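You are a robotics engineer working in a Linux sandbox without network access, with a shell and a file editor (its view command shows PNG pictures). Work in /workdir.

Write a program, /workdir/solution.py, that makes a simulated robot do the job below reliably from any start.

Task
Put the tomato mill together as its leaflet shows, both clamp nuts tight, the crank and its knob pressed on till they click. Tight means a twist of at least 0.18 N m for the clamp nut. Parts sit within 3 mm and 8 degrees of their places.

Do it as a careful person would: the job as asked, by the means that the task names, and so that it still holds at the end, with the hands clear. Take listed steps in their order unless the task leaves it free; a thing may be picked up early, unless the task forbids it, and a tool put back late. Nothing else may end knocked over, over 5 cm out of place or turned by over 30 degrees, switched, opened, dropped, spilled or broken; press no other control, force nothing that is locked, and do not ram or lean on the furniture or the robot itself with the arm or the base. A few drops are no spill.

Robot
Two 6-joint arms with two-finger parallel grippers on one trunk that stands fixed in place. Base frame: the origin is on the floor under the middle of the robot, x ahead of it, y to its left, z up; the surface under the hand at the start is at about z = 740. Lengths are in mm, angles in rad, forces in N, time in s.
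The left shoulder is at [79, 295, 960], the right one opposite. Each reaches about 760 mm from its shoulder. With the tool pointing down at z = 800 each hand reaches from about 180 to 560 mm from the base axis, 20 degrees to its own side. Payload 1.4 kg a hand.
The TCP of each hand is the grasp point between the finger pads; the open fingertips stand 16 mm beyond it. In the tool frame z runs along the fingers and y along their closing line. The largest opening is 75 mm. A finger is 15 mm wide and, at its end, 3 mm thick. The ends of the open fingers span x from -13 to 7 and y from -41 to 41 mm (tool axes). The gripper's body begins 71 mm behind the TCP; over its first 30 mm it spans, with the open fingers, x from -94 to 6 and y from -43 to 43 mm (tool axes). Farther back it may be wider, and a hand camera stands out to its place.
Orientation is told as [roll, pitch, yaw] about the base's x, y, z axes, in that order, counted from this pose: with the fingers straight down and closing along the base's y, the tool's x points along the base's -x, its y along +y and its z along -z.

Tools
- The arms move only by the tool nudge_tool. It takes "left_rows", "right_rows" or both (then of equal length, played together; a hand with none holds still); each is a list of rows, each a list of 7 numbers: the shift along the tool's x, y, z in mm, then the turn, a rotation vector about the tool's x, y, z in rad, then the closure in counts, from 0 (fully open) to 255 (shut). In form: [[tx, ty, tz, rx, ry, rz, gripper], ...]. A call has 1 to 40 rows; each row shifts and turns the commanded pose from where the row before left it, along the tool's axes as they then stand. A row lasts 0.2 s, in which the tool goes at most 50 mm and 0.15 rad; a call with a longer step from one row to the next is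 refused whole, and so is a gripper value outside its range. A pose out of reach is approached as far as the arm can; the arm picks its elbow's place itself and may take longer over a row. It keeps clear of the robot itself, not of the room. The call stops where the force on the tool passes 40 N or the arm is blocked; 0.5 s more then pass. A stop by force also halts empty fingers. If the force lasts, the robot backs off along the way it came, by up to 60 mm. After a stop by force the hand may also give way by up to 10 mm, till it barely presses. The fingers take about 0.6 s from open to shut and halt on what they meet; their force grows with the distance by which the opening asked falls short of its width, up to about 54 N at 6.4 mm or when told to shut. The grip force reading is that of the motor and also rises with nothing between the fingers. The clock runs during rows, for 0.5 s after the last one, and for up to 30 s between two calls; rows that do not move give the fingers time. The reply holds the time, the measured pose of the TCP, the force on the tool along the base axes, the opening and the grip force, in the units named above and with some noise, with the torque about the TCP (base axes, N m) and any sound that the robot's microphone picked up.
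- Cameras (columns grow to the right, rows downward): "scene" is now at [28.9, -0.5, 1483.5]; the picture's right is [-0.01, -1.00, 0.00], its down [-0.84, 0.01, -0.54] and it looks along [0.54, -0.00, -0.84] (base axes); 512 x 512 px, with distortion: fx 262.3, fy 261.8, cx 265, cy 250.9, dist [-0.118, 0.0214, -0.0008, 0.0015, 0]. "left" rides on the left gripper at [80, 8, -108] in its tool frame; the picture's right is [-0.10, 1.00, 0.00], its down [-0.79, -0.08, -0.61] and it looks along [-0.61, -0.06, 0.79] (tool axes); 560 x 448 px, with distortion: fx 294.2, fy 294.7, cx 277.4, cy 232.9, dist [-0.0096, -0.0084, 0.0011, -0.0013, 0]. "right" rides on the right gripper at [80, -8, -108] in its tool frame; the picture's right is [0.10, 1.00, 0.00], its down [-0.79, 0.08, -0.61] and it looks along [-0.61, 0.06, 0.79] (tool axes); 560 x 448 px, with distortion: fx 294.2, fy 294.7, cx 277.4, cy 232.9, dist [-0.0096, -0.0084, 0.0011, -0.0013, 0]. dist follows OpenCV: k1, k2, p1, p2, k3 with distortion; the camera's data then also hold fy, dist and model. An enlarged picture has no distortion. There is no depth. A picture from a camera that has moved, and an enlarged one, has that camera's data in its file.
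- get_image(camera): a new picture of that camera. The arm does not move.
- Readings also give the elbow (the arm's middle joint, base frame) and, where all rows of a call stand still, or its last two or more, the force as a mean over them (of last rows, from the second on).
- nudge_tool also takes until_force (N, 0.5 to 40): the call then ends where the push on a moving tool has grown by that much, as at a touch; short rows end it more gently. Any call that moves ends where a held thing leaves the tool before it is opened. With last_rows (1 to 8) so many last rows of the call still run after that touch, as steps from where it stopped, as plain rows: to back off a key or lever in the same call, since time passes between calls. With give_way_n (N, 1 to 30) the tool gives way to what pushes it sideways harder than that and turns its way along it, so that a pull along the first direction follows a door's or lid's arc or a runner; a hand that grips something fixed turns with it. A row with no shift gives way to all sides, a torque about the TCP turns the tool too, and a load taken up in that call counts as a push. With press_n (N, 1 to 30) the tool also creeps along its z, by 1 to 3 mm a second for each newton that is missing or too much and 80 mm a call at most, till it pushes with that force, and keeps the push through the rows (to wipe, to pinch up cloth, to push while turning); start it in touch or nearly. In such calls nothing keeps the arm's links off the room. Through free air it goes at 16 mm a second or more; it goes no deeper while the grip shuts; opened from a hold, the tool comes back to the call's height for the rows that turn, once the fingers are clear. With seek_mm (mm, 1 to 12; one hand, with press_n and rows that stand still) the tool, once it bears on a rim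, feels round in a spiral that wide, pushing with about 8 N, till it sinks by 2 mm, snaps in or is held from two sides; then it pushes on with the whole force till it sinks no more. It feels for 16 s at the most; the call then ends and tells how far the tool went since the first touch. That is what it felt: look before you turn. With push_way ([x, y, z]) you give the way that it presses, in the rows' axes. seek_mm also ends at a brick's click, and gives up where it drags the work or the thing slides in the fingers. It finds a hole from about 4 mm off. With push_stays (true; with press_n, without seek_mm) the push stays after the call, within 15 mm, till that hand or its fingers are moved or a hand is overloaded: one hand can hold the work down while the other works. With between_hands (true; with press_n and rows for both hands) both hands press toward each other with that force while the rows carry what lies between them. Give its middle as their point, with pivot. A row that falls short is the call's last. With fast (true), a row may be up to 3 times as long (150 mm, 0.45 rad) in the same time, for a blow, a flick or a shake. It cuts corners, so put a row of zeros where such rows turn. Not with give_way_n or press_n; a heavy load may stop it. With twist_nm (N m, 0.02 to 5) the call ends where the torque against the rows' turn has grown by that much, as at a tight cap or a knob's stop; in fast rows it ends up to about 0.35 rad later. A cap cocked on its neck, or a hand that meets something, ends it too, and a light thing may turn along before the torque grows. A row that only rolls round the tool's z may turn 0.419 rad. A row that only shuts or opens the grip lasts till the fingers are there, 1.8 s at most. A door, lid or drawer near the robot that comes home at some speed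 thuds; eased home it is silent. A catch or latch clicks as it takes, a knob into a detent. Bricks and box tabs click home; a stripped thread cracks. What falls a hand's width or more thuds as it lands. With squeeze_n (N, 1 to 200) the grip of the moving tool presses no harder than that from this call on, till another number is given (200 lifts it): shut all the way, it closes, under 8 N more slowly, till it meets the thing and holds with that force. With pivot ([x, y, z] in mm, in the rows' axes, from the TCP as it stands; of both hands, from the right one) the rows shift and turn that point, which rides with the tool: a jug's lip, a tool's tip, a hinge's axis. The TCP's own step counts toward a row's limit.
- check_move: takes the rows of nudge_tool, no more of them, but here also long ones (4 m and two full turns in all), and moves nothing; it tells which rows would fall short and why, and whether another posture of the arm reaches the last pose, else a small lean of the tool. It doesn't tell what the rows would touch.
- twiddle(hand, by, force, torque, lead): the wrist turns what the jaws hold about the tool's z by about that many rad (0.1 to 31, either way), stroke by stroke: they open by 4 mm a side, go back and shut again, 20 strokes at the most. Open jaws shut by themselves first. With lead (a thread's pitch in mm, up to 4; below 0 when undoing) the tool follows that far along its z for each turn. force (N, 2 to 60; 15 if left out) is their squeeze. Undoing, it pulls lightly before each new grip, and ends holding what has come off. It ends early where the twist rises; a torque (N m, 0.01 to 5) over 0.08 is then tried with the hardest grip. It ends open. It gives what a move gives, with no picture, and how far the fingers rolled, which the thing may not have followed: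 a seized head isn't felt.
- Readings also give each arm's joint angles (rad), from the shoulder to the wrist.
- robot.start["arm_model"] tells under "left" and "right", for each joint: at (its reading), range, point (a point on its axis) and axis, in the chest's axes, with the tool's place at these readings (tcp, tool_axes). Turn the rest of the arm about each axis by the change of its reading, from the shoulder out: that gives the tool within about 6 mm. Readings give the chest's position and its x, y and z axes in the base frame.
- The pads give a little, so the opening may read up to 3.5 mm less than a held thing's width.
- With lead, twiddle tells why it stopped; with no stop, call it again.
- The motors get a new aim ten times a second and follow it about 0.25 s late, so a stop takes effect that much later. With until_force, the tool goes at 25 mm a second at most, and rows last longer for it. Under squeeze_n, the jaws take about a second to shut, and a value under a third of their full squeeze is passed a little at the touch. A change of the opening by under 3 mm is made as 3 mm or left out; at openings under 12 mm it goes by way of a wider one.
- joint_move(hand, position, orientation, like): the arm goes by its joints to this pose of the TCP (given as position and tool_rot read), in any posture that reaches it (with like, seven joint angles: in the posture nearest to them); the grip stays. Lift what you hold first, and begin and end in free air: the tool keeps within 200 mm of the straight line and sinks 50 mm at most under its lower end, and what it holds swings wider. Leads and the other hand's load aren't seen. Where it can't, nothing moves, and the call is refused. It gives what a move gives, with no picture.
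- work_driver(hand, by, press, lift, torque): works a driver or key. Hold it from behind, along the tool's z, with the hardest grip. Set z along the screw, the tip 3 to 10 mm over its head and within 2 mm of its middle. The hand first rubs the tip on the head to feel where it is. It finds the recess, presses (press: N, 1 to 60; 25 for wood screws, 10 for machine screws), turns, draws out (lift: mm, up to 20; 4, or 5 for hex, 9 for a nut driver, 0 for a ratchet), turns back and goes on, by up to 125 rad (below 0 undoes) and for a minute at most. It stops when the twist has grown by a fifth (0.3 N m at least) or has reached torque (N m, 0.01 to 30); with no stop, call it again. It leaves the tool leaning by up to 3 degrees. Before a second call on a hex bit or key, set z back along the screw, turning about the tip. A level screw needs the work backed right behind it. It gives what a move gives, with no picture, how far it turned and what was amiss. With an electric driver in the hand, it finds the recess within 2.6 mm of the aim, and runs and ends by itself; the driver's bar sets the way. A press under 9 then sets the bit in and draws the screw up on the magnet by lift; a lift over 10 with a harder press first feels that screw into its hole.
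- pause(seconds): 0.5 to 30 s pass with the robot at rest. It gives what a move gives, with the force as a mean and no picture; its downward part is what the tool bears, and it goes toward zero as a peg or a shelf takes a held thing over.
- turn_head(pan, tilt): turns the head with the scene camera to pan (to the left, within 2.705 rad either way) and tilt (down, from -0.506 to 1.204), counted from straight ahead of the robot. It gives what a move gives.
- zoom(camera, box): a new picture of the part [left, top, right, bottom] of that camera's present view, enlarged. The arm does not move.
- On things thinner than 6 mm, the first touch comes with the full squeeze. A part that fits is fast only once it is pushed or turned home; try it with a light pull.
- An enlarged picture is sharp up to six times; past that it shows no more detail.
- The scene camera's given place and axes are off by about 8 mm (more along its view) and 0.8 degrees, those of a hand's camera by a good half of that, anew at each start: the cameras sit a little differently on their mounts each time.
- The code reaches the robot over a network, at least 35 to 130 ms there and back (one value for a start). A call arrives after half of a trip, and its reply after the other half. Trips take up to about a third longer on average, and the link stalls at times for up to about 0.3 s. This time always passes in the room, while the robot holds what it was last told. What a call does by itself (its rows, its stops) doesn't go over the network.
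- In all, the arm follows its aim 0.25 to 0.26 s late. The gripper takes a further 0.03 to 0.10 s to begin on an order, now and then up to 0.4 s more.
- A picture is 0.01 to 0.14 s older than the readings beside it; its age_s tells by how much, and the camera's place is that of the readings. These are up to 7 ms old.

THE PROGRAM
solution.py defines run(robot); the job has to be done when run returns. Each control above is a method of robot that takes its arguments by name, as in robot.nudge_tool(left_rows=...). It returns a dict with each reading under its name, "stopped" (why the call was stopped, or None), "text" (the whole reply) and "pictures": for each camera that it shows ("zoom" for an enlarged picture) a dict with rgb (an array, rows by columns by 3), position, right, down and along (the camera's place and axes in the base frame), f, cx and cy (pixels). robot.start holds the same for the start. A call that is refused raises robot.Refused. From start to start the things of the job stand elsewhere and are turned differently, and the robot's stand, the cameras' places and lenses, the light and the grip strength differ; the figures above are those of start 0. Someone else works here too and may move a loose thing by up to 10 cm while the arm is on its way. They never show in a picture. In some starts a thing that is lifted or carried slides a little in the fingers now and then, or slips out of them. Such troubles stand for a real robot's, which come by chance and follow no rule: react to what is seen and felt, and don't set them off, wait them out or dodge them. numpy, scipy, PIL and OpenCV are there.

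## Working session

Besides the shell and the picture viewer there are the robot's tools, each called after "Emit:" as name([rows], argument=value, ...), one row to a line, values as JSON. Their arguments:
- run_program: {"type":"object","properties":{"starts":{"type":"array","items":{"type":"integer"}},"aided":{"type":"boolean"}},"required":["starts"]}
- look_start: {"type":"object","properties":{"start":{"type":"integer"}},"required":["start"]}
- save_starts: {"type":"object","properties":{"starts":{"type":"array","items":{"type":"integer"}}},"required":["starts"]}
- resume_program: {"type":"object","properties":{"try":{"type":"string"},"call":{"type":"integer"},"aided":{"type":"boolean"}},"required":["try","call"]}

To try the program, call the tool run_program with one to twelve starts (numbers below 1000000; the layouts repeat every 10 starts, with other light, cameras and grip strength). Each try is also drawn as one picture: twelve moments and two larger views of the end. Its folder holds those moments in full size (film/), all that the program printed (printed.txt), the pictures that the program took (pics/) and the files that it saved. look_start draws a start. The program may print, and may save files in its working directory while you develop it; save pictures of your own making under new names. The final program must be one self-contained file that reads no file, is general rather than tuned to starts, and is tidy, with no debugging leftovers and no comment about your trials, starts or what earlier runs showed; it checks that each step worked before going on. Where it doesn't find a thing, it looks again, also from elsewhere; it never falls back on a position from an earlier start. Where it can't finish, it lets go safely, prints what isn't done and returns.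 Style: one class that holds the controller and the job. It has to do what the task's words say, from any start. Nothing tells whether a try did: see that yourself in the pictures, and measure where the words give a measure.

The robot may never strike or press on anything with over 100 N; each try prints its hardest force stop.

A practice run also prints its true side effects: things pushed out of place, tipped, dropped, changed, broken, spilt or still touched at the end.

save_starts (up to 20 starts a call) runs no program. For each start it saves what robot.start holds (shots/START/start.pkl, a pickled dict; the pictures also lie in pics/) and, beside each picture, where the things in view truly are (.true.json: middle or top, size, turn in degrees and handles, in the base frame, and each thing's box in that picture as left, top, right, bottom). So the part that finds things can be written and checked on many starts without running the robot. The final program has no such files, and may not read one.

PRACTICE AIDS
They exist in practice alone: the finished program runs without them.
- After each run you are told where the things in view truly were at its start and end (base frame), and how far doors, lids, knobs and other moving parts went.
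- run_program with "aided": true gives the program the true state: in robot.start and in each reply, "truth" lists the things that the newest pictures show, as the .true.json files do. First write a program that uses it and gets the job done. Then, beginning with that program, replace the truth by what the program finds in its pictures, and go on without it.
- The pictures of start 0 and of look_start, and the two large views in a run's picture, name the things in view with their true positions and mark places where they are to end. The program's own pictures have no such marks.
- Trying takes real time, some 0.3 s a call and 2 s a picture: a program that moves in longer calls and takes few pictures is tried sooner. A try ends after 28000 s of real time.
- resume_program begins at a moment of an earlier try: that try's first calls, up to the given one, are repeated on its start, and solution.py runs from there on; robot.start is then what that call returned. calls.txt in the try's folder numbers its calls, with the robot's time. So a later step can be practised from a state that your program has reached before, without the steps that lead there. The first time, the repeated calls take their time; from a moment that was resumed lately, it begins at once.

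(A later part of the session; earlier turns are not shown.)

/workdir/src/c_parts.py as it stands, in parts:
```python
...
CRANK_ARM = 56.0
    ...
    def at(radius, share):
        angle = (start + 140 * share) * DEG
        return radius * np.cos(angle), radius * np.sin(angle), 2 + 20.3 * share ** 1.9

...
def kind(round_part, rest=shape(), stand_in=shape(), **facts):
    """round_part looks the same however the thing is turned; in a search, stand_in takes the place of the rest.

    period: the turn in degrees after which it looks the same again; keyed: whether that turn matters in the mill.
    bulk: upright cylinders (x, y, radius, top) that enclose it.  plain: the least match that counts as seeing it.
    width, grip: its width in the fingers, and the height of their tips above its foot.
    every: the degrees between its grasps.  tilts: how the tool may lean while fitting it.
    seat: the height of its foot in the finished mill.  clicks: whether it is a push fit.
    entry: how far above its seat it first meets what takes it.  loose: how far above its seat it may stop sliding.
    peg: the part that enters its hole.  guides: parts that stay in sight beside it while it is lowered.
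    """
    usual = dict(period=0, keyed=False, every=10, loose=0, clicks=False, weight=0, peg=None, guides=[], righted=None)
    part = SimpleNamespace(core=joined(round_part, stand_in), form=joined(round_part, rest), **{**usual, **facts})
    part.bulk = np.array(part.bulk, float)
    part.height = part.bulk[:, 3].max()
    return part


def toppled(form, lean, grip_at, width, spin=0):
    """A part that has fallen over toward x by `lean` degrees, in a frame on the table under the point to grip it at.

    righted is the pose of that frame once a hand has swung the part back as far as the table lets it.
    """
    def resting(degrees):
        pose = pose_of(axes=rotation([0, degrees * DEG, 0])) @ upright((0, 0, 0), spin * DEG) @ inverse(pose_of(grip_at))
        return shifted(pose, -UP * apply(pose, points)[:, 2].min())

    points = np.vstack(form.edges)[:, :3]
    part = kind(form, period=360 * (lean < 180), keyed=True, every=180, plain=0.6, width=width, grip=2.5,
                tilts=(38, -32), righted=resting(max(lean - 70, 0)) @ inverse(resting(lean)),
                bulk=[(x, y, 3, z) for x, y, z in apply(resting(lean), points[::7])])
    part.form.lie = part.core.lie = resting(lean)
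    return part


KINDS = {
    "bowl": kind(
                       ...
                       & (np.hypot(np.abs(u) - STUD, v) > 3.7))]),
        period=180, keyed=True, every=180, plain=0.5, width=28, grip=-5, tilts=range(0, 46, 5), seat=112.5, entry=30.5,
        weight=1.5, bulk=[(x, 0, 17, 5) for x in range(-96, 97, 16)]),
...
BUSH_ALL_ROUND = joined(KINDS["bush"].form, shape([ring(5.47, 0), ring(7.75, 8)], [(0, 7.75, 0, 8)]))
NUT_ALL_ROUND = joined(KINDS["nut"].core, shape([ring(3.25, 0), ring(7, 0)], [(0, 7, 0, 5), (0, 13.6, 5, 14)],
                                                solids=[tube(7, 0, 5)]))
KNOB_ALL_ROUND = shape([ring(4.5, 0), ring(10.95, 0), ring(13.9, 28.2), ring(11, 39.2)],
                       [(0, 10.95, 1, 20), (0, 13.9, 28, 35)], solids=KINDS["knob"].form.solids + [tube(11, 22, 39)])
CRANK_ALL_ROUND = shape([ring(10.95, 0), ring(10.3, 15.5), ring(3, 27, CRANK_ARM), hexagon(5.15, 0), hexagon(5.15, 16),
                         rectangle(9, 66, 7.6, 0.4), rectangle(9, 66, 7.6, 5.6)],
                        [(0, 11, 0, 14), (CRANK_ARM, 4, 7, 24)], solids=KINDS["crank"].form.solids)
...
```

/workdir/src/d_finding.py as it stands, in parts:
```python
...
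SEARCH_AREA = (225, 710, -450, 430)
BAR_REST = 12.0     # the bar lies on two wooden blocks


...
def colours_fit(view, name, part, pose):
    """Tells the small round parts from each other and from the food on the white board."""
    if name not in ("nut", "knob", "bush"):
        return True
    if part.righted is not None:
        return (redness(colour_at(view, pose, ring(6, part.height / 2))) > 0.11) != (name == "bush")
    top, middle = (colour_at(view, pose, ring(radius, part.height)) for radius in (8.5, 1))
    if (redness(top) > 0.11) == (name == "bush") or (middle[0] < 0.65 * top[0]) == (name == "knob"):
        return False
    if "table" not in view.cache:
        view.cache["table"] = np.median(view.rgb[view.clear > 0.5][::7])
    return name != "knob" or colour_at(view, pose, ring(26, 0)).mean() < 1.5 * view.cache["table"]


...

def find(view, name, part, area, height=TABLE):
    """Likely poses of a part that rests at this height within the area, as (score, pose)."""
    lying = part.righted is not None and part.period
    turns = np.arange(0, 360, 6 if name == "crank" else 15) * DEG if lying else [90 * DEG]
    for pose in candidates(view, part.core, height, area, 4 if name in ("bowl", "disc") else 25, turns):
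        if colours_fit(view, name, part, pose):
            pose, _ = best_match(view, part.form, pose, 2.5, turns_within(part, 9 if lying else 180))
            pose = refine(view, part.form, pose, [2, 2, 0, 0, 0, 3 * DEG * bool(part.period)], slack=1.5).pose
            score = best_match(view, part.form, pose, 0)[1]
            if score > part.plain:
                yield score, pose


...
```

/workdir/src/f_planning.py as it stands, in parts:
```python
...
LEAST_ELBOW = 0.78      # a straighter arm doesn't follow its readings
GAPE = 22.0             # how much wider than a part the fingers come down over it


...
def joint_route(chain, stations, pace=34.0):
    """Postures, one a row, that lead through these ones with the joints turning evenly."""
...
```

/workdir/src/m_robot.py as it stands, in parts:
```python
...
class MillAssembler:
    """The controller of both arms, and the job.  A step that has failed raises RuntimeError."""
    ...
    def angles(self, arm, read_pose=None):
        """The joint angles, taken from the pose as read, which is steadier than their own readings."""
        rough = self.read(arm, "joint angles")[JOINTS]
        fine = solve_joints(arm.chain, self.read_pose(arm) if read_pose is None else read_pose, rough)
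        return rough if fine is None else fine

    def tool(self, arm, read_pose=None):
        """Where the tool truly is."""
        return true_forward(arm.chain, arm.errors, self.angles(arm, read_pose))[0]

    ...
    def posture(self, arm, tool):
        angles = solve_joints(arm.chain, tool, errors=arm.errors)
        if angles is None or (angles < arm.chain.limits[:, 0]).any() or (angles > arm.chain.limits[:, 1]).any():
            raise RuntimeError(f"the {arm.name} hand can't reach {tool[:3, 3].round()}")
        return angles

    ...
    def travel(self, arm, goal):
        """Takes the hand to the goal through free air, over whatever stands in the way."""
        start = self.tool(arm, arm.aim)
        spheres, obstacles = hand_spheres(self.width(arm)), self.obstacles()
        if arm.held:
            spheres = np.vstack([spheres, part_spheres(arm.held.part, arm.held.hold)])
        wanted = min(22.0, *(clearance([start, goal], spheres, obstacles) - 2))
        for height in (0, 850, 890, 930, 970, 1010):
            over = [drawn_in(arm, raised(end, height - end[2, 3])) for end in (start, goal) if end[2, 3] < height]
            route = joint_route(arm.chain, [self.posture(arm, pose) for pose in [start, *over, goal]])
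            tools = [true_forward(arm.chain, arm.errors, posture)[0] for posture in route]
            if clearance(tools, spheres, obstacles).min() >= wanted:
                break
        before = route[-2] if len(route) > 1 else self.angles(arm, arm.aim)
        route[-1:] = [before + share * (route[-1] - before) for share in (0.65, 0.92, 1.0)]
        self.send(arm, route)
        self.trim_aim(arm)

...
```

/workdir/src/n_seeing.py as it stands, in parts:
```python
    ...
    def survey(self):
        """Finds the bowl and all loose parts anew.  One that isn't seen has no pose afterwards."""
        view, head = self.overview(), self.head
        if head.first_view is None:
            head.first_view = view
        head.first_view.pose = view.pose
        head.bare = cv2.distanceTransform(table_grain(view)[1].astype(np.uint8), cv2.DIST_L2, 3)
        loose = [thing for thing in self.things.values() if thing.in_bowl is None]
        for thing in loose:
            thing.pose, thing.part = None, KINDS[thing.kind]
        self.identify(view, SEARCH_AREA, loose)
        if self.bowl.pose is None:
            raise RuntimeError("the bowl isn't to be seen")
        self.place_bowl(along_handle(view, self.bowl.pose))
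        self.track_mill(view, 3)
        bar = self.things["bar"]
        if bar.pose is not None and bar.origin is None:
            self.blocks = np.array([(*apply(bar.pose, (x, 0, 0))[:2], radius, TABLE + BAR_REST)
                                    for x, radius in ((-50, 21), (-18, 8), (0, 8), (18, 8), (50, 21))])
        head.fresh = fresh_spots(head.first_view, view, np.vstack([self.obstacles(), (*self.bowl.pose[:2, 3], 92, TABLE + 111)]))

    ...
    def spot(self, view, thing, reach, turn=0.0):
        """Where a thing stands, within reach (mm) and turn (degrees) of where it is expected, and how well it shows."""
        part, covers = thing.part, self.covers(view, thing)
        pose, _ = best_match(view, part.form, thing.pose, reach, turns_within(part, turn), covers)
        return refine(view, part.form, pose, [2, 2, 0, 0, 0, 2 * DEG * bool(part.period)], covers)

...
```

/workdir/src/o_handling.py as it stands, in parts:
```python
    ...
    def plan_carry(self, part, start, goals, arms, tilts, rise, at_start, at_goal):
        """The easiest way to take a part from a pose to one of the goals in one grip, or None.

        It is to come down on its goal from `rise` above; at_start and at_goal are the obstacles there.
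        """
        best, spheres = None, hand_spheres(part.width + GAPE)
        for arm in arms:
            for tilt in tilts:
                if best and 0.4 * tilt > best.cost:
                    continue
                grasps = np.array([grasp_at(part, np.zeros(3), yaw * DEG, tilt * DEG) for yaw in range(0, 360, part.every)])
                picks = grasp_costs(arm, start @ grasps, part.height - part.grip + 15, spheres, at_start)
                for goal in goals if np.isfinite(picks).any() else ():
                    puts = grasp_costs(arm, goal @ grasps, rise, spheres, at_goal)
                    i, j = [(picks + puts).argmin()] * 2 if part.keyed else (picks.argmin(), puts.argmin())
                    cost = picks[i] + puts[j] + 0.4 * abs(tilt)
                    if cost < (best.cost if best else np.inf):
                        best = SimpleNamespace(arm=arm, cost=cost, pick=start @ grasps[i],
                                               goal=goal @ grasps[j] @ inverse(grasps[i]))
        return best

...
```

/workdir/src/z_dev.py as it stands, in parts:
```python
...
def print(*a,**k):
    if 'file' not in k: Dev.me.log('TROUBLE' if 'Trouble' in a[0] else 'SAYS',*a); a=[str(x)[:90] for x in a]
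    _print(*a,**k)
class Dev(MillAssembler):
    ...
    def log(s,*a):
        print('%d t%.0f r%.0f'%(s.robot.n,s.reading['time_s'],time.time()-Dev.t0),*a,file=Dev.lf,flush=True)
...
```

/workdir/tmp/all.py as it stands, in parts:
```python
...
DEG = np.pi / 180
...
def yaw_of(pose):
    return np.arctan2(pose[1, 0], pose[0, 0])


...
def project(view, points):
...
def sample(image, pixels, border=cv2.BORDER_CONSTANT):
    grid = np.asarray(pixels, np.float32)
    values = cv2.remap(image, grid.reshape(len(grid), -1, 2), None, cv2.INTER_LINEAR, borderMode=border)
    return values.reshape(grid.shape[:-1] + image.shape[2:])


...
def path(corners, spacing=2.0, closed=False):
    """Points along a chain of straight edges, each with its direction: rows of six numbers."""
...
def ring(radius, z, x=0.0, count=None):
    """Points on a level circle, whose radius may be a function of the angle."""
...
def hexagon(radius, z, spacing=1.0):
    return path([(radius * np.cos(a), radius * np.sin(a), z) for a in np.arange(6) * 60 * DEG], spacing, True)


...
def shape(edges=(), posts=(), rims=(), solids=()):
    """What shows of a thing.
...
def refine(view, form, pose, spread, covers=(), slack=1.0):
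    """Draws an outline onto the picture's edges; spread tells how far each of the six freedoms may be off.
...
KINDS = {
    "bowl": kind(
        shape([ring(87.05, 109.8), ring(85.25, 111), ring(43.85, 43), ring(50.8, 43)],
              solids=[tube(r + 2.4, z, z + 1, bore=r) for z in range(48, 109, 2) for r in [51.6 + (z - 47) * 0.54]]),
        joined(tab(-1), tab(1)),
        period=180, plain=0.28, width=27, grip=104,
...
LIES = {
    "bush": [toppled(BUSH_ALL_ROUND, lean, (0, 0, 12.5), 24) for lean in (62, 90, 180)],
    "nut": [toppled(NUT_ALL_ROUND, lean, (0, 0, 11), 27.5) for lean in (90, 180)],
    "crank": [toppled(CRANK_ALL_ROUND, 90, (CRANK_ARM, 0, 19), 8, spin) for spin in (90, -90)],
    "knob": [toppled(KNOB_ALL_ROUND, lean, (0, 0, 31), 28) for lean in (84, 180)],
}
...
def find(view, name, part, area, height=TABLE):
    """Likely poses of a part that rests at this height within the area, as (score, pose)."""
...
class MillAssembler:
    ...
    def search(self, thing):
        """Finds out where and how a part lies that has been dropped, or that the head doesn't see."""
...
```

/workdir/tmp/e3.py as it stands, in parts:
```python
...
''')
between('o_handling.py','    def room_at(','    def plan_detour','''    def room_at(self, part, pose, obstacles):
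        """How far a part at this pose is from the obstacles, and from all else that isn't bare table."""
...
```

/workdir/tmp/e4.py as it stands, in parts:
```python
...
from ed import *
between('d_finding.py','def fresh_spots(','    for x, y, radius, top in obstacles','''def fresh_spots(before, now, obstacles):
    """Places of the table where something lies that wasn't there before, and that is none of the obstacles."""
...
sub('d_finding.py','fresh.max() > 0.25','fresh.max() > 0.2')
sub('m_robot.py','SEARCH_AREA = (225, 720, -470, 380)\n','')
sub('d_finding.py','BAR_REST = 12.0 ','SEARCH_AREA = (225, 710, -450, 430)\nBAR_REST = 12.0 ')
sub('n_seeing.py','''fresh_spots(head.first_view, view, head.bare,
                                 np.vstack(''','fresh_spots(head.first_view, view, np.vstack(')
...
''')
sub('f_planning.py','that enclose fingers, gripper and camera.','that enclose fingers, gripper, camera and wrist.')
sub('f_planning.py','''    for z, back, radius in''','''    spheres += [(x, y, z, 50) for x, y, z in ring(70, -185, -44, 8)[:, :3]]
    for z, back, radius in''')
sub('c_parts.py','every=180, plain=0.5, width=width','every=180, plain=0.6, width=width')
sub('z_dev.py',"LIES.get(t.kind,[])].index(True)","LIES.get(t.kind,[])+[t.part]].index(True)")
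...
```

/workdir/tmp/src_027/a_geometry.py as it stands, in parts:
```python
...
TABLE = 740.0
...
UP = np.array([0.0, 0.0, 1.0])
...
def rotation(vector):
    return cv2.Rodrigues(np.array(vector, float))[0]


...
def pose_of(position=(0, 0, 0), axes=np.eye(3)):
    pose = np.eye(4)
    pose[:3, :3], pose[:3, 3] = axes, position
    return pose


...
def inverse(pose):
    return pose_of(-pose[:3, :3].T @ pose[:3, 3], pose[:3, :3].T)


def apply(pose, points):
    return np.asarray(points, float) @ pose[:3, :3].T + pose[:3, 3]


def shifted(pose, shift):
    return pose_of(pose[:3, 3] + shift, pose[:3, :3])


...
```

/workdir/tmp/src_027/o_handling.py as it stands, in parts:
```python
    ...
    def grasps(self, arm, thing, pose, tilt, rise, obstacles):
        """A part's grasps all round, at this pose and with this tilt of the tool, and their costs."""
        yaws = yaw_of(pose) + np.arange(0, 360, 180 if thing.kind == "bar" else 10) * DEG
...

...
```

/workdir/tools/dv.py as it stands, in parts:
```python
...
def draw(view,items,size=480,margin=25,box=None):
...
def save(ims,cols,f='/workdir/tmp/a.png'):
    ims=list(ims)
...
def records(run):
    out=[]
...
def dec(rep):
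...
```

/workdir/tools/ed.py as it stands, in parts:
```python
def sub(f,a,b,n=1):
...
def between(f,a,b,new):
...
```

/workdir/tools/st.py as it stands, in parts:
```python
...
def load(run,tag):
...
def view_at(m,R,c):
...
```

```bash
cd /workdir && cat > tmp/w3.py <<'E'
import sys; sys.path.insert(0,'tools')
from st import *
R=records('030_start79'); m=load('030_start79','end'); ims=[]
for c in (665,668):
    arm,v=view_at(m,R,c)
    best=[]
    for part in LIES['crank']+[KINDS['crank']]:
        part.plain=0; t0=time.time(); r=sorted(find(v,'crank',part,(417,597,147,327)),key=lambda e:-e[0]); print(c,[(round(s,2),p[:2,3].round().tolist(),round(yaw_of(p)/DEG)) for s,p in r[:3]],'%.1fs'%(time.time()-t0)); best.append((*r[0],part))
    s,p,part=max(best,key=lambda e:e[0]); ims.append(draw(v,[(part.form,p)],600))
save(ims,2)
E
python3 tmp/w3.py
```

```text
665 [(np.float32(0.31), [525.0, 296.0], 5), (np.float32(0.3), [417.0, 262.0], 180), (np.float32(0.29), [417.0, 276.0], -180)] 5.2s
665 [(np.float32(0.53), [491.0, 273.0], -176), (np.float32(0.42), [492.0, 270.0], -175), (np.float32(0.38), [438.0, 274.0], -1)] 4.9s
665 [(np.float32(0.31), [506.0, 218.0], 79), (np.float32(0.28), [513.0, 203.0], 101), (np.float32(0.21), [429.0, 303.0], 91)] 7.2s
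668 [(np.float32(0.32), [507.0, 214.0], -178), (np.float32(0.31), [551.0, 268.0], -91), (np.float32(0.3), [526.0, 292.0], 5)] 4.5s
668 [(np.float32(0.53), [491.0, 270.0], -176), (np.float32(0.39), [491.0, 276.0], -176), (np.float32(0.36), [492.0, 265.0], -175)] 5.0s
668 [(np.float32(0.32), [505.0, 216.0], 95), (np.float32(0.28), [480.0, 295.0], -180), (np.float32(0.25), [505.0, 209.0], 95)] 8.8s
```

View /workdir/tmp/a.png

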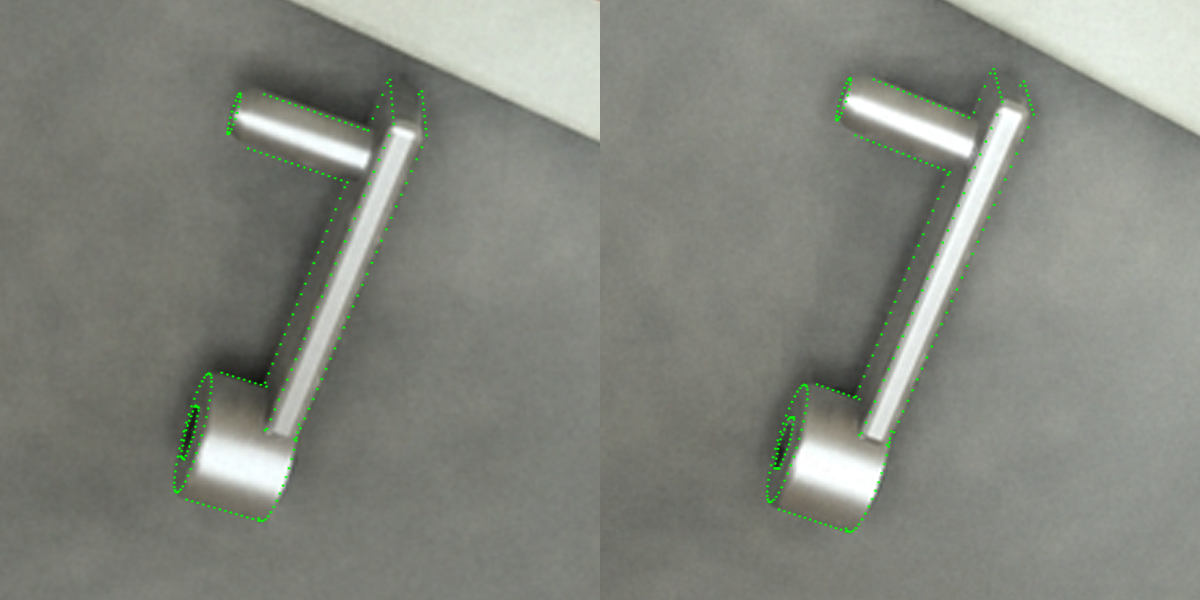

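```bash
cd /workdir && cat > tools/slips <<'E'
#!/usr/bin/env python3
import glob,re
for f in sorted(glob.glob('/workdir/runs/*/log.txt')):
    L=open(f).readlines(); pick=None
    for i,l in enumerate(L):
        w=l.split()
        if len(w)>4 and w[3]=='PICK': pick=w[4]
        if len(w)>4 and w[3]=='grip': tg=w[1]
        if 'left the tool' in l and w[3].startswith('mv'): print(f.split('/')[-2],pick,'grip',tg,'slip',w[1],w[3],re.search(r'row \d+',l).group(0),' '.join(w[5:8]))
E
chmod +x tools/slips; tools/slips; tools/h 030 | cut -c1-260; grep -n "def solve_joints" -A32 src/a_geometry.py; grep -n "def rough_joints" -A26 src/a_geometry.py
```

```text
023_start34 crank grip t810 slip t814 mv19 row 7 [514.9 174.1 895.0]
027_start40 disc grip t189 slip t196 mv29 row 27 [341.5 379.6 801.6]
027_start40 crank grip t509 slip t512 mv22 row 6 [308.5 260.4 904.2]
027_start42 paddle grip t311 slip t314 mv19 row 5 [579.1 -287.4 964.5]
027_start49 bar grip t270 slip t273 mv18 row 5 [496.1 -261.6 865.6]
028_start53 bar grip t236 slip t239 mv4 row 4 [452.1 -237.7 877.0]
030_start79 crank grip t788 slip t792 mv28 row 5 [429.9 219.7 926.9]
70 nu.86(0,0|0,-1) bu.76(1,-1|0,0) di.80(1,-1|0,0) pa.63(1,-3|0,1) ba.68(0,0|0,0) bu.87(0,1|0,0) nu.82(0,0|0,-1) nu.78(0,0|0,0) nu.82(1,-1|0,0) cr.64(1,-1|0,0) kn.90(1,-1|0,0)
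71 di.80(0,0|0,0) kn.85(0,0|0,0) bu.65(1,-1|0,0) di.85(1,-1|0,0) pa.67(0,-2|0,0) ba.63(1,-1|-1,0) bu.70(0,0|0,0) nu.82(0,-1|0,0) nu.67(-1,0|1,0) nu.80(0,-4|0,2) nu.75(-1,0|0,0) cr.56(-1,0|-1,0) kn.87(1,-1|0,0)
72 nu.81(0,-1|0,-1) bu.81(-2,-3|0,0) di.86(0,0|0,0) pa.69(0,-2|0,0) ba.65(0,-1|0,0) bu.76(0,0|0,0) nu.74(1,0|0,-1) nu.74(1,-1|0,0) cr.71(0,-3|0,1) cr.60(0,-1|1,0) kn.88(0,0|0,0)
73 
74 nu.81(-1,0|0,0) bu.85(-1,-1|0,0) di.77(0,0|0,0) pa.65(1,-1|-1,0) ba.73(0,3|-1,0) bu.69(1,-1|0,0) nu.75(1,0|0,0) nu.77(-1,0|0,1) cr.78(0,-1|0,0) kn.88(0,0|0,0)
75 nu.78(1,-2|0,1) di.78(1,-1|0,0) pa.58(0,-1|-1,1) ba.69(0,1|-1,0) bu.73(0,1|0,0) nu.77(1,0|0,0) nu.76(-2,-1|0,1) cr.69(-2,0|1,-9) kn.89(0,0|0,0)
76 kn.80(0,0|0,0) bu.86(0,-1|0,0) di.85(0,0|0,0) pa.64(0,-1|-1,0) ba.64(-1,0|0,0) bu.74(0,0|0,0) nu.78(-1,0|0,0) nu.70(0,-1|0,-1) nu.83(0,-1|0,-1) nu.73(-1,0|0,0) cr.75(0,-1|0,-1) cr.74(2,-1|0,11) kn.88(0,0|0,0)
77 bu.85(0,-2|0,0) di.89(1,-1|0,0) di.90(1,0|0,0) pa.76(0,-1|0,0) ba.69(0,0|0,0) bu.83(1,-1|0,0) nu.80(0,-1|-1,0) nu.74(0,-1|0,0) nu.82(1,-3|0,1) nu.73(0,0|0,1) cr.60(0,0|0,0) kn.90(0,0|0,0)
78 nu.87(2,-1|1,0) bu.92(1,-1|0,0) nu.82(-1,-1|0,0) di.85(1,-1|0,0) pa.67(0,-2|0,0) ba.63(0,-1|0,0) bu.78(1,-2|0,0) nu.84(1,-1|1,-1) nu.70(0,-1|0,0) cr.71(2,-2|0,0) kn.88(0,-1|0,0)
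79 di.87(1,-1|0,0) di.86(0,-1|0,0) pa.73(0,-2|-1,0) ba.66(0,1|-1,0) bu.69(0,-1|1,0) nu.85(1,-1|0,1) nu.76(0,0|0,0) nu.78(1,-2|0,1) nu.73(0,0|0,3)
152:def solve_joints(chain, goal, angles=None, errors=None):
153-    """Joint readings that bring the tool (as read, or with errors: truly) to the goal, or None."""
154-    if angles is None:
155-        angles = np.maximum(rough_joints(chain, goal), [-np.pi, -np.pi, 0.6, -np.pi, -np.pi, -np.pi])
156-    for _ in range(25):
157-        pose, jacobian = forward(chain, angles) if errors is None else true_forward(chain, errors, angles)
158-        miss = step_between(pose, goal)
159-        if np.abs(miss[:3]).max() < 0.005 and np.abs(miss[3:]).max() < 2e-5:
160-            return angles
161-        change = np.linalg.lstsq(jacobian[:, :6], miss, rcond=None)[0]
162-        angles = angles + change * min(1.0, 0.5 / np.abs(change).max())
163-        if angles[2] < 0.26:
164-            break
165-    return None
166-
167-
168-# ---------------------------------------------------------------- cameras
169-
170-def camera_pose(picture):
171-    axes = np.array([picture["right"], picture["down"], picture["along"]], float).T
172-    return pose_of(picture["position"], nearest_rotation(axes))
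173-
174-
175-def make_view(picture, pose):
176-    """A picture with its lens and its camera's pose; `clear` marks the pixels that may be used."""
177-    rgb = np.asarray(picture["rgb"], np.float32)
178-    return SimpleNamespace(
179-        rgb=rgb, pose=pose, clear=np.ones(rgb.shape[:2], np.float32), cache={},
180-        focal=np.array([picture["f"], picture.get("fy", picture["f"])], float),
181-        centre=np.array([picture["cx"], picture["cy"]], float),
182-        distortion=np.array(picture.get("dist", np.zeros(5)), float))
183-
184-
132:def rough_joints(chain, tools):
133-    """Joint angles for a stack of tool poses, in closed form; the elbow is left straight where out of reach."""
134-    base, shoulder, elbow, wrist, knuckle, roll = chain.points
135-    crossing = roll + chain.axes[5] * ((knuckle - roll) @ chain.axes[5])
136-    upper, fore, drop = (np.linalg.norm(v) for v in (elbow - shoulder, wrist - elbow, crossing - wrist))
137-    straight = chain.angles[2] - np.arccos(unit(elbow - shoulder) @ unit(wrist - elbow))
138-    away = (tools @ np.r_[apply(inverse(chain.tool), crossing), 1])[..., :3] - base
139-    out, along, sense = unit(away * (1, 1, 0)), tools[..., :3, 2], np.sign(chain.axes[0][2])
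140-    pitch = np.arctan2((along * out).sum(-1), -along[..., 2])
141-    ahead = out * np.cos(pitch)[..., None] + UP * np.sin(pitch)[..., None]
142-    far = (away * out).sum(-1) - np.linalg.norm((shoulder - base)[:2]) - drop * np.sin(pitch)
143-    high = away[..., 2] + base[2] - shoulder[2] + drop * np.cos(pitch)
144-    bend = np.arccos(np.clip((far ** 2 + high ** 2 - upper ** 2 - fore ** 2) / (2 * upper * fore), -1, 1))
145-    lift = np.arctan2(far, high) - np.arctan2(fore * np.sin(bend), upper + fore * np.cos(bend))
146-    return np.stack([
147-        sense * np.arctan2(out[..., 1], out[..., 0]), lift, bend + straight, np.pi - pitch - lift - bend - straight,
148-        np.pi / 2 - sense * np.arcsin(np.clip((along * np.cross(UP, out)).sum(-1), -1, 1)),
149-        -sense * np.arctan2(-(ahead * tools[..., :3, 1]).sum(-1), -(ahead * tools[..., :3, 0]).sum(-1))], -1)
150-
151-
152-def solve_joints(chain, goal, angles=None, errors=None):
153-    """Joint readings that bring the tool (as read, or with errors: truly) to the goal, or None."""
154-    if angles is None:
155-        angles = np.maximum(rough_joints(chain, goal), [-np.pi, -np.pi, 0.6, -np.pi, -np.pi, -np.pi])
156-    for _ in range(25):
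157-        pose, jacobian = forward(chain, angles) if errors is None else true_forward(chain, errors, angles)
158-        miss = step_between(pose, goal)
```

```bash
cd /workdir && tools/l 030_start75 81 93 | cut -c1-170; grep TRUTH runs/030_start75/log.txt | head -1 | cut -c1-150;  tools/l 030_start77 125 133 | cut -c1-190; tools/l 030_start78 144 155 | cut -c1-190; grep "^7[0-9] .*\(SURVEY\|TRUTH\)" runs/030_start70/log.txt | cut -c1-480
```

```text
81 t202 fit track_mill [399.0 10.9 740.7] y0.3 l0.0 share 0.60 n409
81 t202 PULL to [399.0 10.9 740.7] y-88.0 l0.0
81 t202 PICK disc right [495.0 -154.7 740.0] y90.0 l0.0 tool [493.9 -155.1 766.1] y20.0 l15.0 goal [399.0 10.9 783.7] y112.0 l0.0 cost 6.4
82 t207 mv20 l [252.8 449.0 998.2] y29.6 l0.2 lag [-2.8 1.0 1.8] F [1.5 0.5 0.4] Fm [] w 49.8 
83 t208 grip r [248.2 -448.6 999.4] y-30.0 l0.3 lag [1.3 -1.4 0.6] F [-0.3 -0.3 -0.1] Fm [-0.2 -0.0 -0.3] w 34.6 
84 t212 mv18 r [493.1 -156.6 823.5] y19.5 l14.7 lag [0.7 1.5 -3.3] F [-3.2 -1.4 0.6] Fm [] w 34.6 
85 t212 learn (22, 0.16, '[0.27 -0.37 -0.44 -0.01 0.07 -0.08]')
85 t212 fit disc [494.8 -153.4 740.0] y90.0 l0.0 share 0.73 n157
86 t215 mv4 r [496.7 -151.6 787.2] y20.1 l15.4 lag [-2.3 -0.7 -3.2] F [0.4 -0.4 0.5] Fm [] w 34.6 
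87 t216 mv3 r [493.1 -153.1 767.8] y20.2 l15.2 lag [-1.9 -1.5 -3.3] F [-0.5 0.0 0.3] Fm [] w 34.6 
88 t217 mv1 r [491.7 -153.6 764.9] y20.3 l14.8 lag [-0.1 -1.7 -1.9] F [-0.2 -1.2 -0.1] Fm [] w 34.6 
89 t218 mv1 r [492.3 -154.4 764.7] y20.1 l14.8 lag [1.0 -1.2 -0.6] F [-1.7 -0.3 -0.1] Fm [] w 34.6 
90 t218 mv1 r [495.5 -153.3 766.0] y20.1 l15.0 lag [-1.1 -1.8 -0.6] F [-2.4 -0.4 0.0] Fm [] w 34.6 
91 t219 mv1 r [493.8 -154.6 764.1] y19.8 l14.9 lag [-1.1 -0.9 1.5] F [3.2 2.2 -1.2] Fm [] w 34.6 
92 t220 grip r [492.5 -154.7 763.4] y19.8 l14.6 lag [0.3 -0.8 2.1] F [-0.1 0.1 -0.2] Fm [0.2 -0.1 -0.2] w 0.0 
92 t220 TROUBLE Trouble: the fingers missed the disc.
93 t220 TRUTH bowl [449 20] y-177 t0 z[740 870]; disc [523 -92] y0 t0 z[740 763]; paddle [642 -142] y105 t0 z[740 837]; bar [528 -260] y12 t0 z[752 757]; bush [326 221] y
93 t220 STATE rec93 call 93
93 t220 r520 TRUTH bowl [449 20] y-177 t0 z[740 870]; disc [523 -92] y0 t0 z[740 763]; paddle [642 -142] y105 t0 z[740 837]; bar [528 -260] y12 t0 z[7
125 t261 TRUTH bowl [455 11] y-179 t0 z[740 870]; disc [405 10] y13 t0 z[783 806];
125 t261 STATE disc call 125
125 t261 PICK paddle right [594.6 -133.5 740.0] y95.3 l0.0 tool [589.5 -133.9 818.8] y5.3 l35.0 goal [399.1 14.0 786.7] y-177.7 l0.0 cost 17.3
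126 t262 grip r [396.6 12.3 841.7] y42.4 l14.6 lag [1.4 1.1 5.1] F [0.6 0.5 -0.6] Fm [0.5 0.5 -0.4] w 31.8 
127 t266 mv15 r [589.6 -131.8 899.1] y5.2 l35.6 lag [-0.1 -2.1 -5.3] F [-0.2 0.7 0.8] Fm [] w 31.8 
128 t266 learn (25, 0.13, '[0.03 -0.02 -0.13 0.02 0.08 0.04]')
128 t266 fit paddle [594.5 -132.9 740.0] y94.6 l0.0 share 0.68 n198
129 t268 mv4 r [588.6 -133.6 859.2] y5.1 l34.5 lag [0.6 -1.8 -1.4] F [0.6 0.3 0.7] Fm [] w 31.8 
130 t270 mv5 r [589.6 -133.1 820.8] y4.4 l35.2 lag [0.4 -2.1 -1.9] F [-2.4 -0.8 -0.1] Fm [] w 31.8 
131 t271 mv1 r [589.2 -133.7 818.6] y4.3 l35.2 lag [0.7 -1.7 -1.4] F [-0.2 1.2 0.5] Fm [] w 31.8 
132 t272 grip r [589.2 -133.5 816.3] y4.5 l34.9 lag [0.7 -1.9 0.9] F [-2.5 0.3 0.0] Fm [-2.5 -1.2 0.3] w 0.0 
132 t272 TROUBLE Trouble: the fingers missed the paddle.
133 t272 TRUTH bowl [455 11] y-179 t0 z[740 870]; disc [405 10] y13 t0 z[783 806]; paddle [585 -84] y94 t0 z[740 837]; bar [503 -265] y-6 t0 z[752 757]; bush [286 175] y-
133 t272 STATE rec133 call 133
144 t303 TRUTH bowl [455 0] y-179 t0 z[740 870]; disc [405 0] y8 t0 z[783 806];
144 t303 STATE disc call 144
144 t303 PICK paddle right [650.6 -209.3 740.0] y-0.2 l0.0 tool [645.0 -212.5 818.4] y29.8 l40.0 goal [400.3 6.5 786.7] y0.6 l0.0 cost 16.6
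145 t305 grip r [396.0 4.8 845.2] y42.4 l13.7 lag [1.6 0.3 3.4] F [-0.5 0.5 0.9] Fm [-0.8 -0.9 -0.3] w 31.9 
146 t310 mv18 r [644.1 -212.2 899.4] y29.6 l40.3 lag [0.8 -0.3 -6.0] F [0.9 -0.3 0.7] Fm [] w 31.9 
147 t310 learn False
147 t310 fit paddle [652.5 -206.9 740.0] y-0.7 l0.0 share 0.69 n118
148 t312 mv4 r [646.9 -210.3 859.3] y29.6 l40.1 lag [0.7 -0.0 -1.9] F [0.1 -0.4 0.0] Fm [] w 31.9 
149 t313 mv5 r [647.1 -210.3 820.9] y29.6 l40.1 lag [0.5 0.3 -2.8] F [0.2 -0.1 -0.1] Fm [] w 31.9 
150 t314 mv1 r [646.5 -210.4 816.6] y29.3 l39.7 lag [0.9 0.6 -0.7] F [0.1 -1.0 0.9] Fm [] w 31.9 
151 t315 mv1 r [646.7 -209.9 815.5] y29.3 l39.8 lag [1.0 0.5 2.0] F [-4.9 -0.3 -0.8] Fm [] w 31.9 
152 t316 mv1 r [646.7 -209.2 816.6] y29.4 l40.0 lag [1.2 -0.3 3.6] F [-1.6 -0.3 -1.4] Fm [] w 31.9 
153 t317 mv1 r [646.2 -209.8 816.0] y29.3 l39.9 lag [1.9 -0.4 5.8] F [-4.5 -1.1 -0.3] Fm [] w 31.9 
154 t318 grip r [646.2 -210.0 815.0] y29.3 l40.1 lag [1.9 -0.2 6.8] F [0.6 0.1 -0.6] Fm [1.0 -0.3 0.0] w 0.0 
154 t318 TROUBLE Trouble: the fingers missed the paddle.
155 t318 TRUTH bowl [455 0] y-179 t0 z[740 870]; disc [405 0] y8 t0 z[783 806]; paddle [612 -183] y-6 t0 z[740 837]; bar [500 -315] y-10 t0 z[752 757]; bush [347 292] y10
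155 t318 STATE rec155 call 155
77 t177 r456 TRUTH bowl [571 99] y-87 t0 z[740 870]; disc [526 -136] y98 t0 z[740 763]; paddle [654 -129] y101 t0 z[740 837]; bar [514 -254] y5 t0 z[752 757]; bush [310 -179] y-166 t0 z[740 757]; nut [330 360] y-132 t0 z[740 755]; nut [289 160] y-60 t0 z[740 755]; crank [288 251] y-73 t0 z[740 767]; knob [387 245] y-6 t0 z[740 780];
```

```bash
cd /workdir && rm -rf tmp/src_030 && cp -r src tmp/src_030 && python3 - <<'E'
import sys; sys.path.insert(0,'tools')
from ed import *
sub('m_robot.py','''            route = joint_route(arm.chain, [self.posture(arm, pose) for pose in [start, *over, goal]])
''','''            route = joint_route(arm.chain, [first] + [self.posture(arm, pose) for pose in [*over, goal]])
''')
sub('m_robot.py','''        start = self.tool(arm, arm.aim)
        spheres,''','''        start, first = self.tool(arm, arm.aim), self.angles(arm, arm.aim)
        spheres,''')
sub('m_robot.py','before = route[-2] if len(route) > 1 else self.angles(arm, arm.aim)','before = [first, *route][-2]')
between('c_parts.py','def toppled(','KINDS = {','''def toppled(form, lean, swing, grip_at, width, turn=(0, 0, 0), **facts):
    """A part that has fallen over toward x by `lean` degrees, in a frame on the table under the point to grip it at.

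    turn is how it was turned before it fell, as a rotation vector in degrees.  righted is the pose of that frame
    once a hand has swung the part back by `swing` degrees, from where it goes on by its own weight.
    """
    def resting(degrees):
        pose = pose_of(axes=rotation([0, degrees * DEG, 0]) @ rotation(np.multiply(turn, DEG))) @ inverse(pose_of(grip_at))
        return shifted(pose, -UP * apply(pose, points)[:, 2].min())

    points = np.vstack(form.edges)[:, :3]
    usual = dict(period=360, keyed=True, yaws=(0, 180), plain=0.6, width=width, gape=13, grip=2.5,
                 tilts=sorted(range(-30, 46, 5), key=abs), righted=resting(lean - swing) @ inverse(resting(lean)),
                 bulk=[(x, y, 3, z) for x, y, z in apply(resting(lean), points[::7])])
    part = kind(form, **{**usual, **facts})
    part.form.lie = part.core.lie = resting(lean)
    return part


''')
sub('c_parts.py','''    every: the degrees between its grasps.  tilts:''','''    gape: how much wider they come down over it.
    yaws: how the tool may be turned to it, in degrees.  tilts:''')
sub('c_parts.py','''    usual = dict(period=0, keyed=False, every=10, loose=0, clicks=False, weight=0, peg=None, guides=[], righted=None)''','''    usual = dict(period=0, keyed=False, gape=22, yaws=range(0, 360, 10), loose=0, clicks=False, weight=0,
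                 peg=None, guides=[], righted=None)''')
sub('c_parts.py','keyed=True, every=180, plain=0.5,','keyed=True, yaws=(0, 180), plain=0.5,')
between('c_parts.py','CRANK_ALL_ROUND =',None,'''CRANK_ALL_ROUND = shape([ring(10.95, 0.5), ring(10.4, 15.4), ring(3, 27, CRANK_ARM), hexagon(5.15, 0), hexagon(5.15, 16),
                         *(path([(9, -8, z), (66, -8, z), (66, 8, z), (9, 8, z)]) for z in (1.3, 4.7))],
                        [(0, 11, 1, 14), (CRANK_ARM, 4, 7, 24)], solids=KINDS["crank"].form.solids)
LIES = {
    "bush": [toppled(BUSH_ALL_ROUND, 62, 50, (0, 0, 12.5), 24), toppled(BUSH_ALL_ROUND, 90, 70, (0, 0, 12.5), 24),
             toppled(BUSH_ALL_ROUND, 180, 70, (0, 0, 12.5), 24, period=0)],
    "nut": [toppled(NUT_ALL_ROUND, 90, 70, (0, 0, 11), 27.5), toppled(NUT_ALL_ROUND, 180, 70, (0, 0, 11), 27.5, period=0)],
    "crank": [toppled(CRANK_ALL_ROUND, 90, 50, (CRANK_ARM, 0, 19), 8, (0, 0, spin), plain=0.47) for spin in (87, -87)]
    + [toppled(CRANK_ALL_ROUND, 180, 45, (0, 0, 8), 22, (-7.4, 7.4, 90), plain=0.47, yaws=(90, 270), grip=6)],
    "knob": [toppled(KNOB_ALL_ROUND, 84, 70, (0, 0, 31), 28), toppled(KNOB_ALL_ROUND, 180, 50, (0, 0, 31), 28, period=0)],
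}
''')
sub('f_planning.py','''GAPE = 22.0             # how much wider than a part the fingers come down over it
''','')
sub('o_handling.py','part.width + GAPE','part.width + part.gape',0)
sub('o_handling.py','if best and 0.4 * tilt > best.cost','if best and 0.4 * abs(tilt) > best.cost')
sub('o_handling.py','for yaw in range(0, 360, part.every)]','for yaw in part.yaws]')
sub('n_seeing.py','''            self.blocks = np.array([(*apply(bar.pose, (x, 0, 0))[:2], radius, TABLE + BAR_REST)
                                    for x, radius in ((-50, 21), (-18, 8), (0, 8), (18, 8), (50, 21))])
''','''            self.blocks = np.array([(*apply(bar.pose, (x, y, 0))[:2], 7.5, TABLE + BAR_REST) for x, y in REST_PLAN])
''')
sub('d_finding.py','''BAR_REST = 12.0     # the bar lies on two wooden blocks
''','''BAR_REST = 12.0     # the height of the wooden rest on which the bar lies
REST_PLAN = [(x, 0) for x in range(-40, 41, 10)] + [(x, y) for x in (-50, 50) for y in (-15, -5, 5, 15)]
''')
E
python3 tmp/w3.py; grep -n "def tool_axes" -A8 src/a_geometry.py; python3 - <<'E'
import sys; sys.path.insert(0,'/workdir/tools')
from dv import *
p=LIES['crank'][2]; print(p.form.lie, apply(p.form.lie,[(-10,0,15.5),(56,0,27)]), apply(p.righted@p.form.lie,[(0,10,15.5),(0,-10,15.5),(56,0,27)]))
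R=records('030_start73'); m=MillAssembler(SimpleNamespace(start=dec(R[0][2]))); print(m.arms[0].chain.limits.T, m.angles(m.arms[0]))
E
```

```text
665 [(np.float32(0.36), [419.0, 275.0], -178), (np.float32(0.36), [490.0, 276.0], -160), (np.float32(0.34), [418.0, 261.0], -179)] 4.5s
665 [(np.float32(0.54), [491.0, 272.0], -175), (np.float32(0.43), [492.0, 268.0], -175), (np.float32(0.43), [437.0, 273.0], -2)] 4.8s
665 [(np.float32(0.35), [428.0, 300.0], 0), (np.float32(0.35), [428.0, 305.0], -1), (np.float32(0.34), [428.0, 285.0], 0)] 3.6s
665 [(np.float32(0.31), [506.0, 218.0], 79), (np.float32(0.28), [513.0, 203.0], 101), (np.float32(0.21), [429.0, 303.0], 91)] 5.3s
668 [(np.float32(0.32), [525.0, 292.0], 4), (np.float32(0.31), [507.0, 213.0], -177), (np.float32(0.3), [521.0, 292.0], 4)] 3.2s
668 [(np.float32(0.43), [491.0, 271.0], -176), (np.float32(0.36), [492.0, 264.0], -175), (np.float32(0.29), [491.0, 284.0], -178)] 2.9s
668 [(np.float32(0.36), [506.0, 217.0], -6), (np.float32(0.36), [525.0, 281.0], -88), (np.float32(0.33), [479.0, 282.0], -89)] 2.4s
668 [(np.float32(0.32), [505.0, 216.0], 95), (np.float32(0.28), [480.0, 295.0], -180), (np.float32(0.25), [505.0, 209.0], 95)] 5.5s
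77:def tool_axes(yaw, tilt=0.0):
78-    """Fingers down, the camera looking toward yaw, and the fingertips swung that way by tilt."""
79-    return rotation(UP * yaw) @ rotation([0, -tilt, 0]) @ FINGERS_DOWN
80-
81-
82-def unit(vectors):
83-    return vectors / np.maximum(np.linalg.norm(vectors, axis=-1, keepdims=True), 1e-12)
84-
85-
[[ 0.    1.    0.   -0.  ]
 [ 0.99 -0.    0.16 -1.31]
 [ 0.16 -0.   -0.99 17.96]
 [ 0.    0.    0.    1.  ]] [[-0.04 -8.64  1.03]
 [ 0.22 58.35  0.49]] [[12.31  1.19 14.44]
 [-1.84  1.27  0.3 ]
 [ 6.93 58.35  5.99]]
[[-2.58 -1.54  0.03 -1.54  0.03 -2.06]
 [ 3.02  2.06  3.05  1.54  3.11  2.06]] [0.47 0.17 1.44 1.54 1.57 0.47]
```

View /workdir/tmp/a.png

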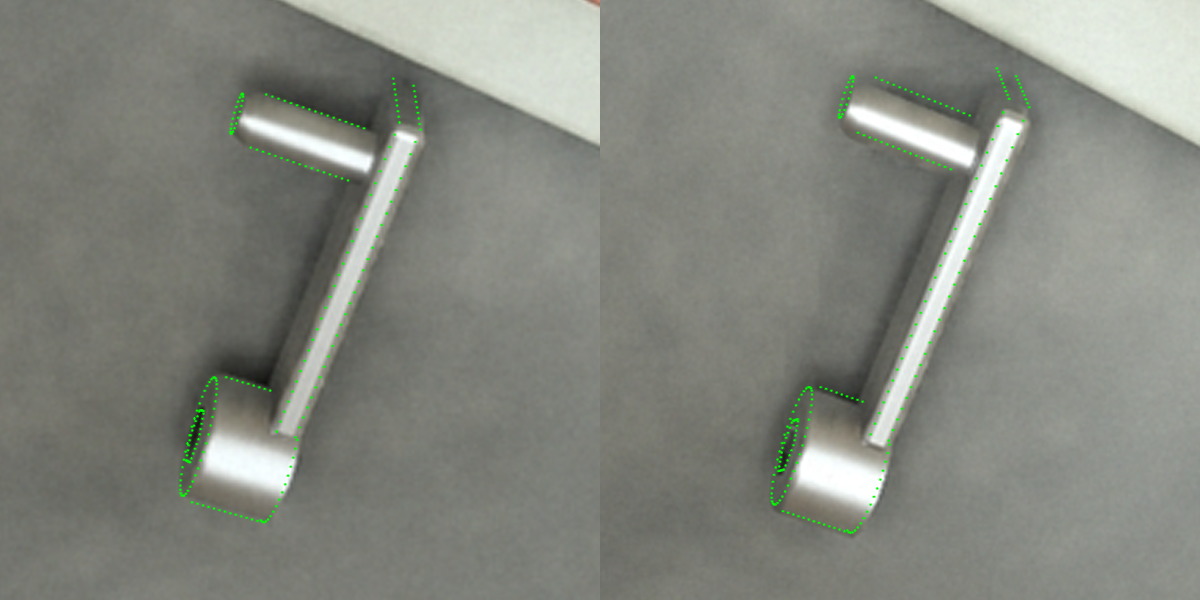

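```bash
cd /workdir && python3 - <<'E'
import sys; sys.path.insert(0,'tools')
from ed import *
sub('c_parts.py','(9, 8, z)]) for z in (1.3, 4.7))]','(9, 8, z)], 4) for z in (1.4, 4.6))]')
sub('d_finding.py','''            pose = refine(view, part.form, pose, [2, 2, 0, 0, 0, 3 * DEG * bool(part.period)], slack=1.5).pose
''','''            pose = refine(view, part.form, pose, leeway(part), slack=1.5).pose
''')
sub('d_finding.py','''def find(view''','''def leeway(part):
    """How far each freedom of a matched pose may be off, for a part that rests on something."""
    return np.r_[2, 2, 0, part.rocks * DEG, part.rocks * DEG, 3 * DEG * bool(part.period)]


def find(view''')
sub('n_seeing.py','[2, 2, 0, 0, 0, 2 * DEG * bool(part.period)], covers)','leeway(part), covers)')
sub('c_parts.py','peg=None, guides=[], righted=None)','peg=None, guides=[], rocks=0, righted=None)')
sub('c_parts.py','gape=13, grip=2.5,','gape=13, grip=2.5, rocks=4,')
E
python3 tmp/w3.py
```

```text
665 [(np.float32(0.43), [497.0, 279.0], 22), (np.float32(0.42), [419.0, 275.0], -179), (np.float32(0.41), [508.0, 294.0], 7)] 3.0s
665 [(np.float32(0.53), [492.0, 274.0], -173), (np.float32(0.46), [437.0, 265.0], -2), (np.float32(0.46), [436.0, 269.0], -3)] 2.7s
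665 [(np.float32(0.4), [506.0, 219.0], -7), (np.float32(0.31), [496.0, 269.0], -166), (np.float32(0.31), [526.0, 281.0], -88)] 2.3s
665 [(np.float32(0.31), [506.0, 218.0], 79), (np.float32(0.28), [513.0, 203.0], 101), (np.float32(0.21), [429.0, 303.0], 91)] 5.2s
668 [(np.float32(0.42), [582.0, 268.0], -89), (np.float32(0.39), [508.0, 292.0], 6), (np.float32(0.37), [520.0, 268.0], -89)] 2.6s
668 [(np.float32(0.52), [493.0, 272.0], -175), (np.float32(0.46), [491.0, 264.0], -171), (np.float32(0.44), [439.0, 270.0], -94)] 2.8s
668 [(np.float32(0.44), [506.0, 217.0], -6), (np.float32(0.29), [508.0, 276.0], 176), (np.float32(0.27), [522.0, 276.0], 157)] 3.1s
668 [(np.float32(0.32), [505.0, 216.0], 95), (np.float32(0.28), [480.0, 295.0], -180), (np.float32(0.25), [505.0, 209.0], 95)] 7.2s
```

View /workdir/tmp/a.png

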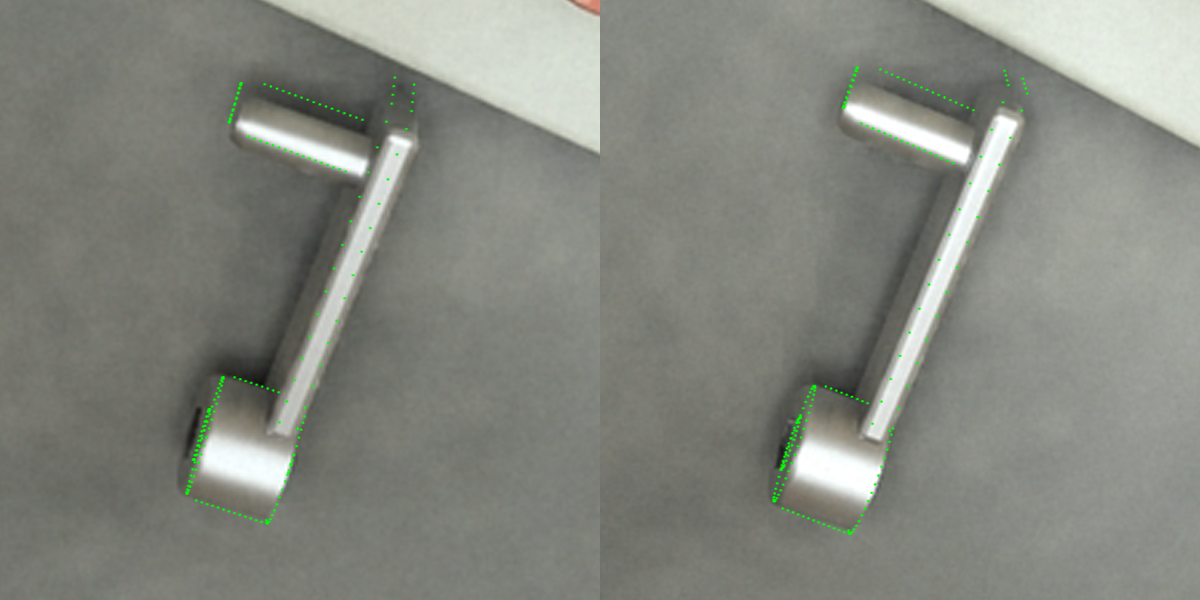

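```bash
cd /workdir && python3 - <<'E'
import sys; sys.path.insert(0,'tools')
from ed import *
sub('d_finding.py','leeway(part), slack','[2, 2, 0, 0, 0, 3 * DEG * bool(part.period)], slack')
between('d_finding.py','def leeway','def find(view','')
sub('n_seeing.py','leeway(part), covers)','[2, 2, 0, 0, 0, 2 * DEG * bool(part.period)], covers)')
sub('c_parts.py','rocks=0, ','')
sub('c_parts.py',' rocks=4,','')
between('c_parts.py','CRANK_ALL_ROUND =','LIES =','''CRANK_ALL_ROUND = shape([ring(10.95, 0.5, count=24), ring(10.6, 15, count=24), ring(3, 27, CRANK_ARM, 6),
                         hexagon(5.15, 0, 2.5), hexagon(5.15, 16, 2.5),
                         *(path([(9, -y, z), (66, -y, z), (66, y, z), (9, y, z)], 3.5)
                           for y, z in ((7.2, 0.1), (8, 1.5), (8, 4.5), (7.2, 5.9)))],
                        [(0, 11, 1, 14), (CRANK_ARM, 4, 7, 24)], solids=KINDS["crank"].form.solids)
''')
sub('d_finding.py','''    if name not in ("nut", "knob", "bush"):
''','''    if name == "crank" and part.righted is not None:
        hub = (pose @ part.form.lie)[:3, 3]
        dark, bright = np.percentile(sample(view.rgb, project(view, hub + ring(26, 0)[:, :3])).mean(1), (25, 75))
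        return bright < 1.5 * dark
    if name not in ("nut", "knob", "bush"):
''')
E
python3 tmp/w3.py
```

```text
665 [(np.float32(0.31), [526.0, 294.0], 4), (np.float32(0.3), [527.0, 286.0], 4), (np.float32(0.29), [505.0, 211.0], -158)] 4.3s
665 [(np.float32(0.52), [491.0, 272.0], -175), (np.float32(0.43), [492.0, 268.0], -175), (np.float32(0.37), [494.0, 275.0], -179)] 4.1s
665 [(np.float32(0.34), [428.0, 296.0], -1), (np.float32(0.34), [502.0, 226.0], 8), (np.float32(0.31), [511.0, 207.0], 15)] 2.9s
665 [(np.float32(0.31), [506.0, 218.0], 79), (np.float32(0.28), [513.0, 203.0], 101), (np.float32(0.21), [429.0, 303.0], 91)] 6.5s
668 [(np.float32(0.29), [525.0, 292.0], 4), (np.float32(0.26), [509.0, 204.0], -155), (np.float32(0.25), [577.0, 267.0], -91)] 4.3s
668 [(np.float32(0.54), [492.0, 270.0], -176), (np.float32(0.37), [492.0, 264.0], -175), (np.float32(0.35), [495.0, 271.0], -179)] 3.4s
668 [(np.float32(0.35), [505.0, 218.0], -10), (np.float32(0.34), [509.0, 212.0], 16), (np.float32(0.28), [508.0, 298.0], 88)] 3.1s
668 [(np.float32(0.32), [505.0, 216.0], 95), (np.float32(0.28), [480.0, 295.0], -180), (np.float32(0.25), [505.0, 209.0], 95)] 6.0s
```

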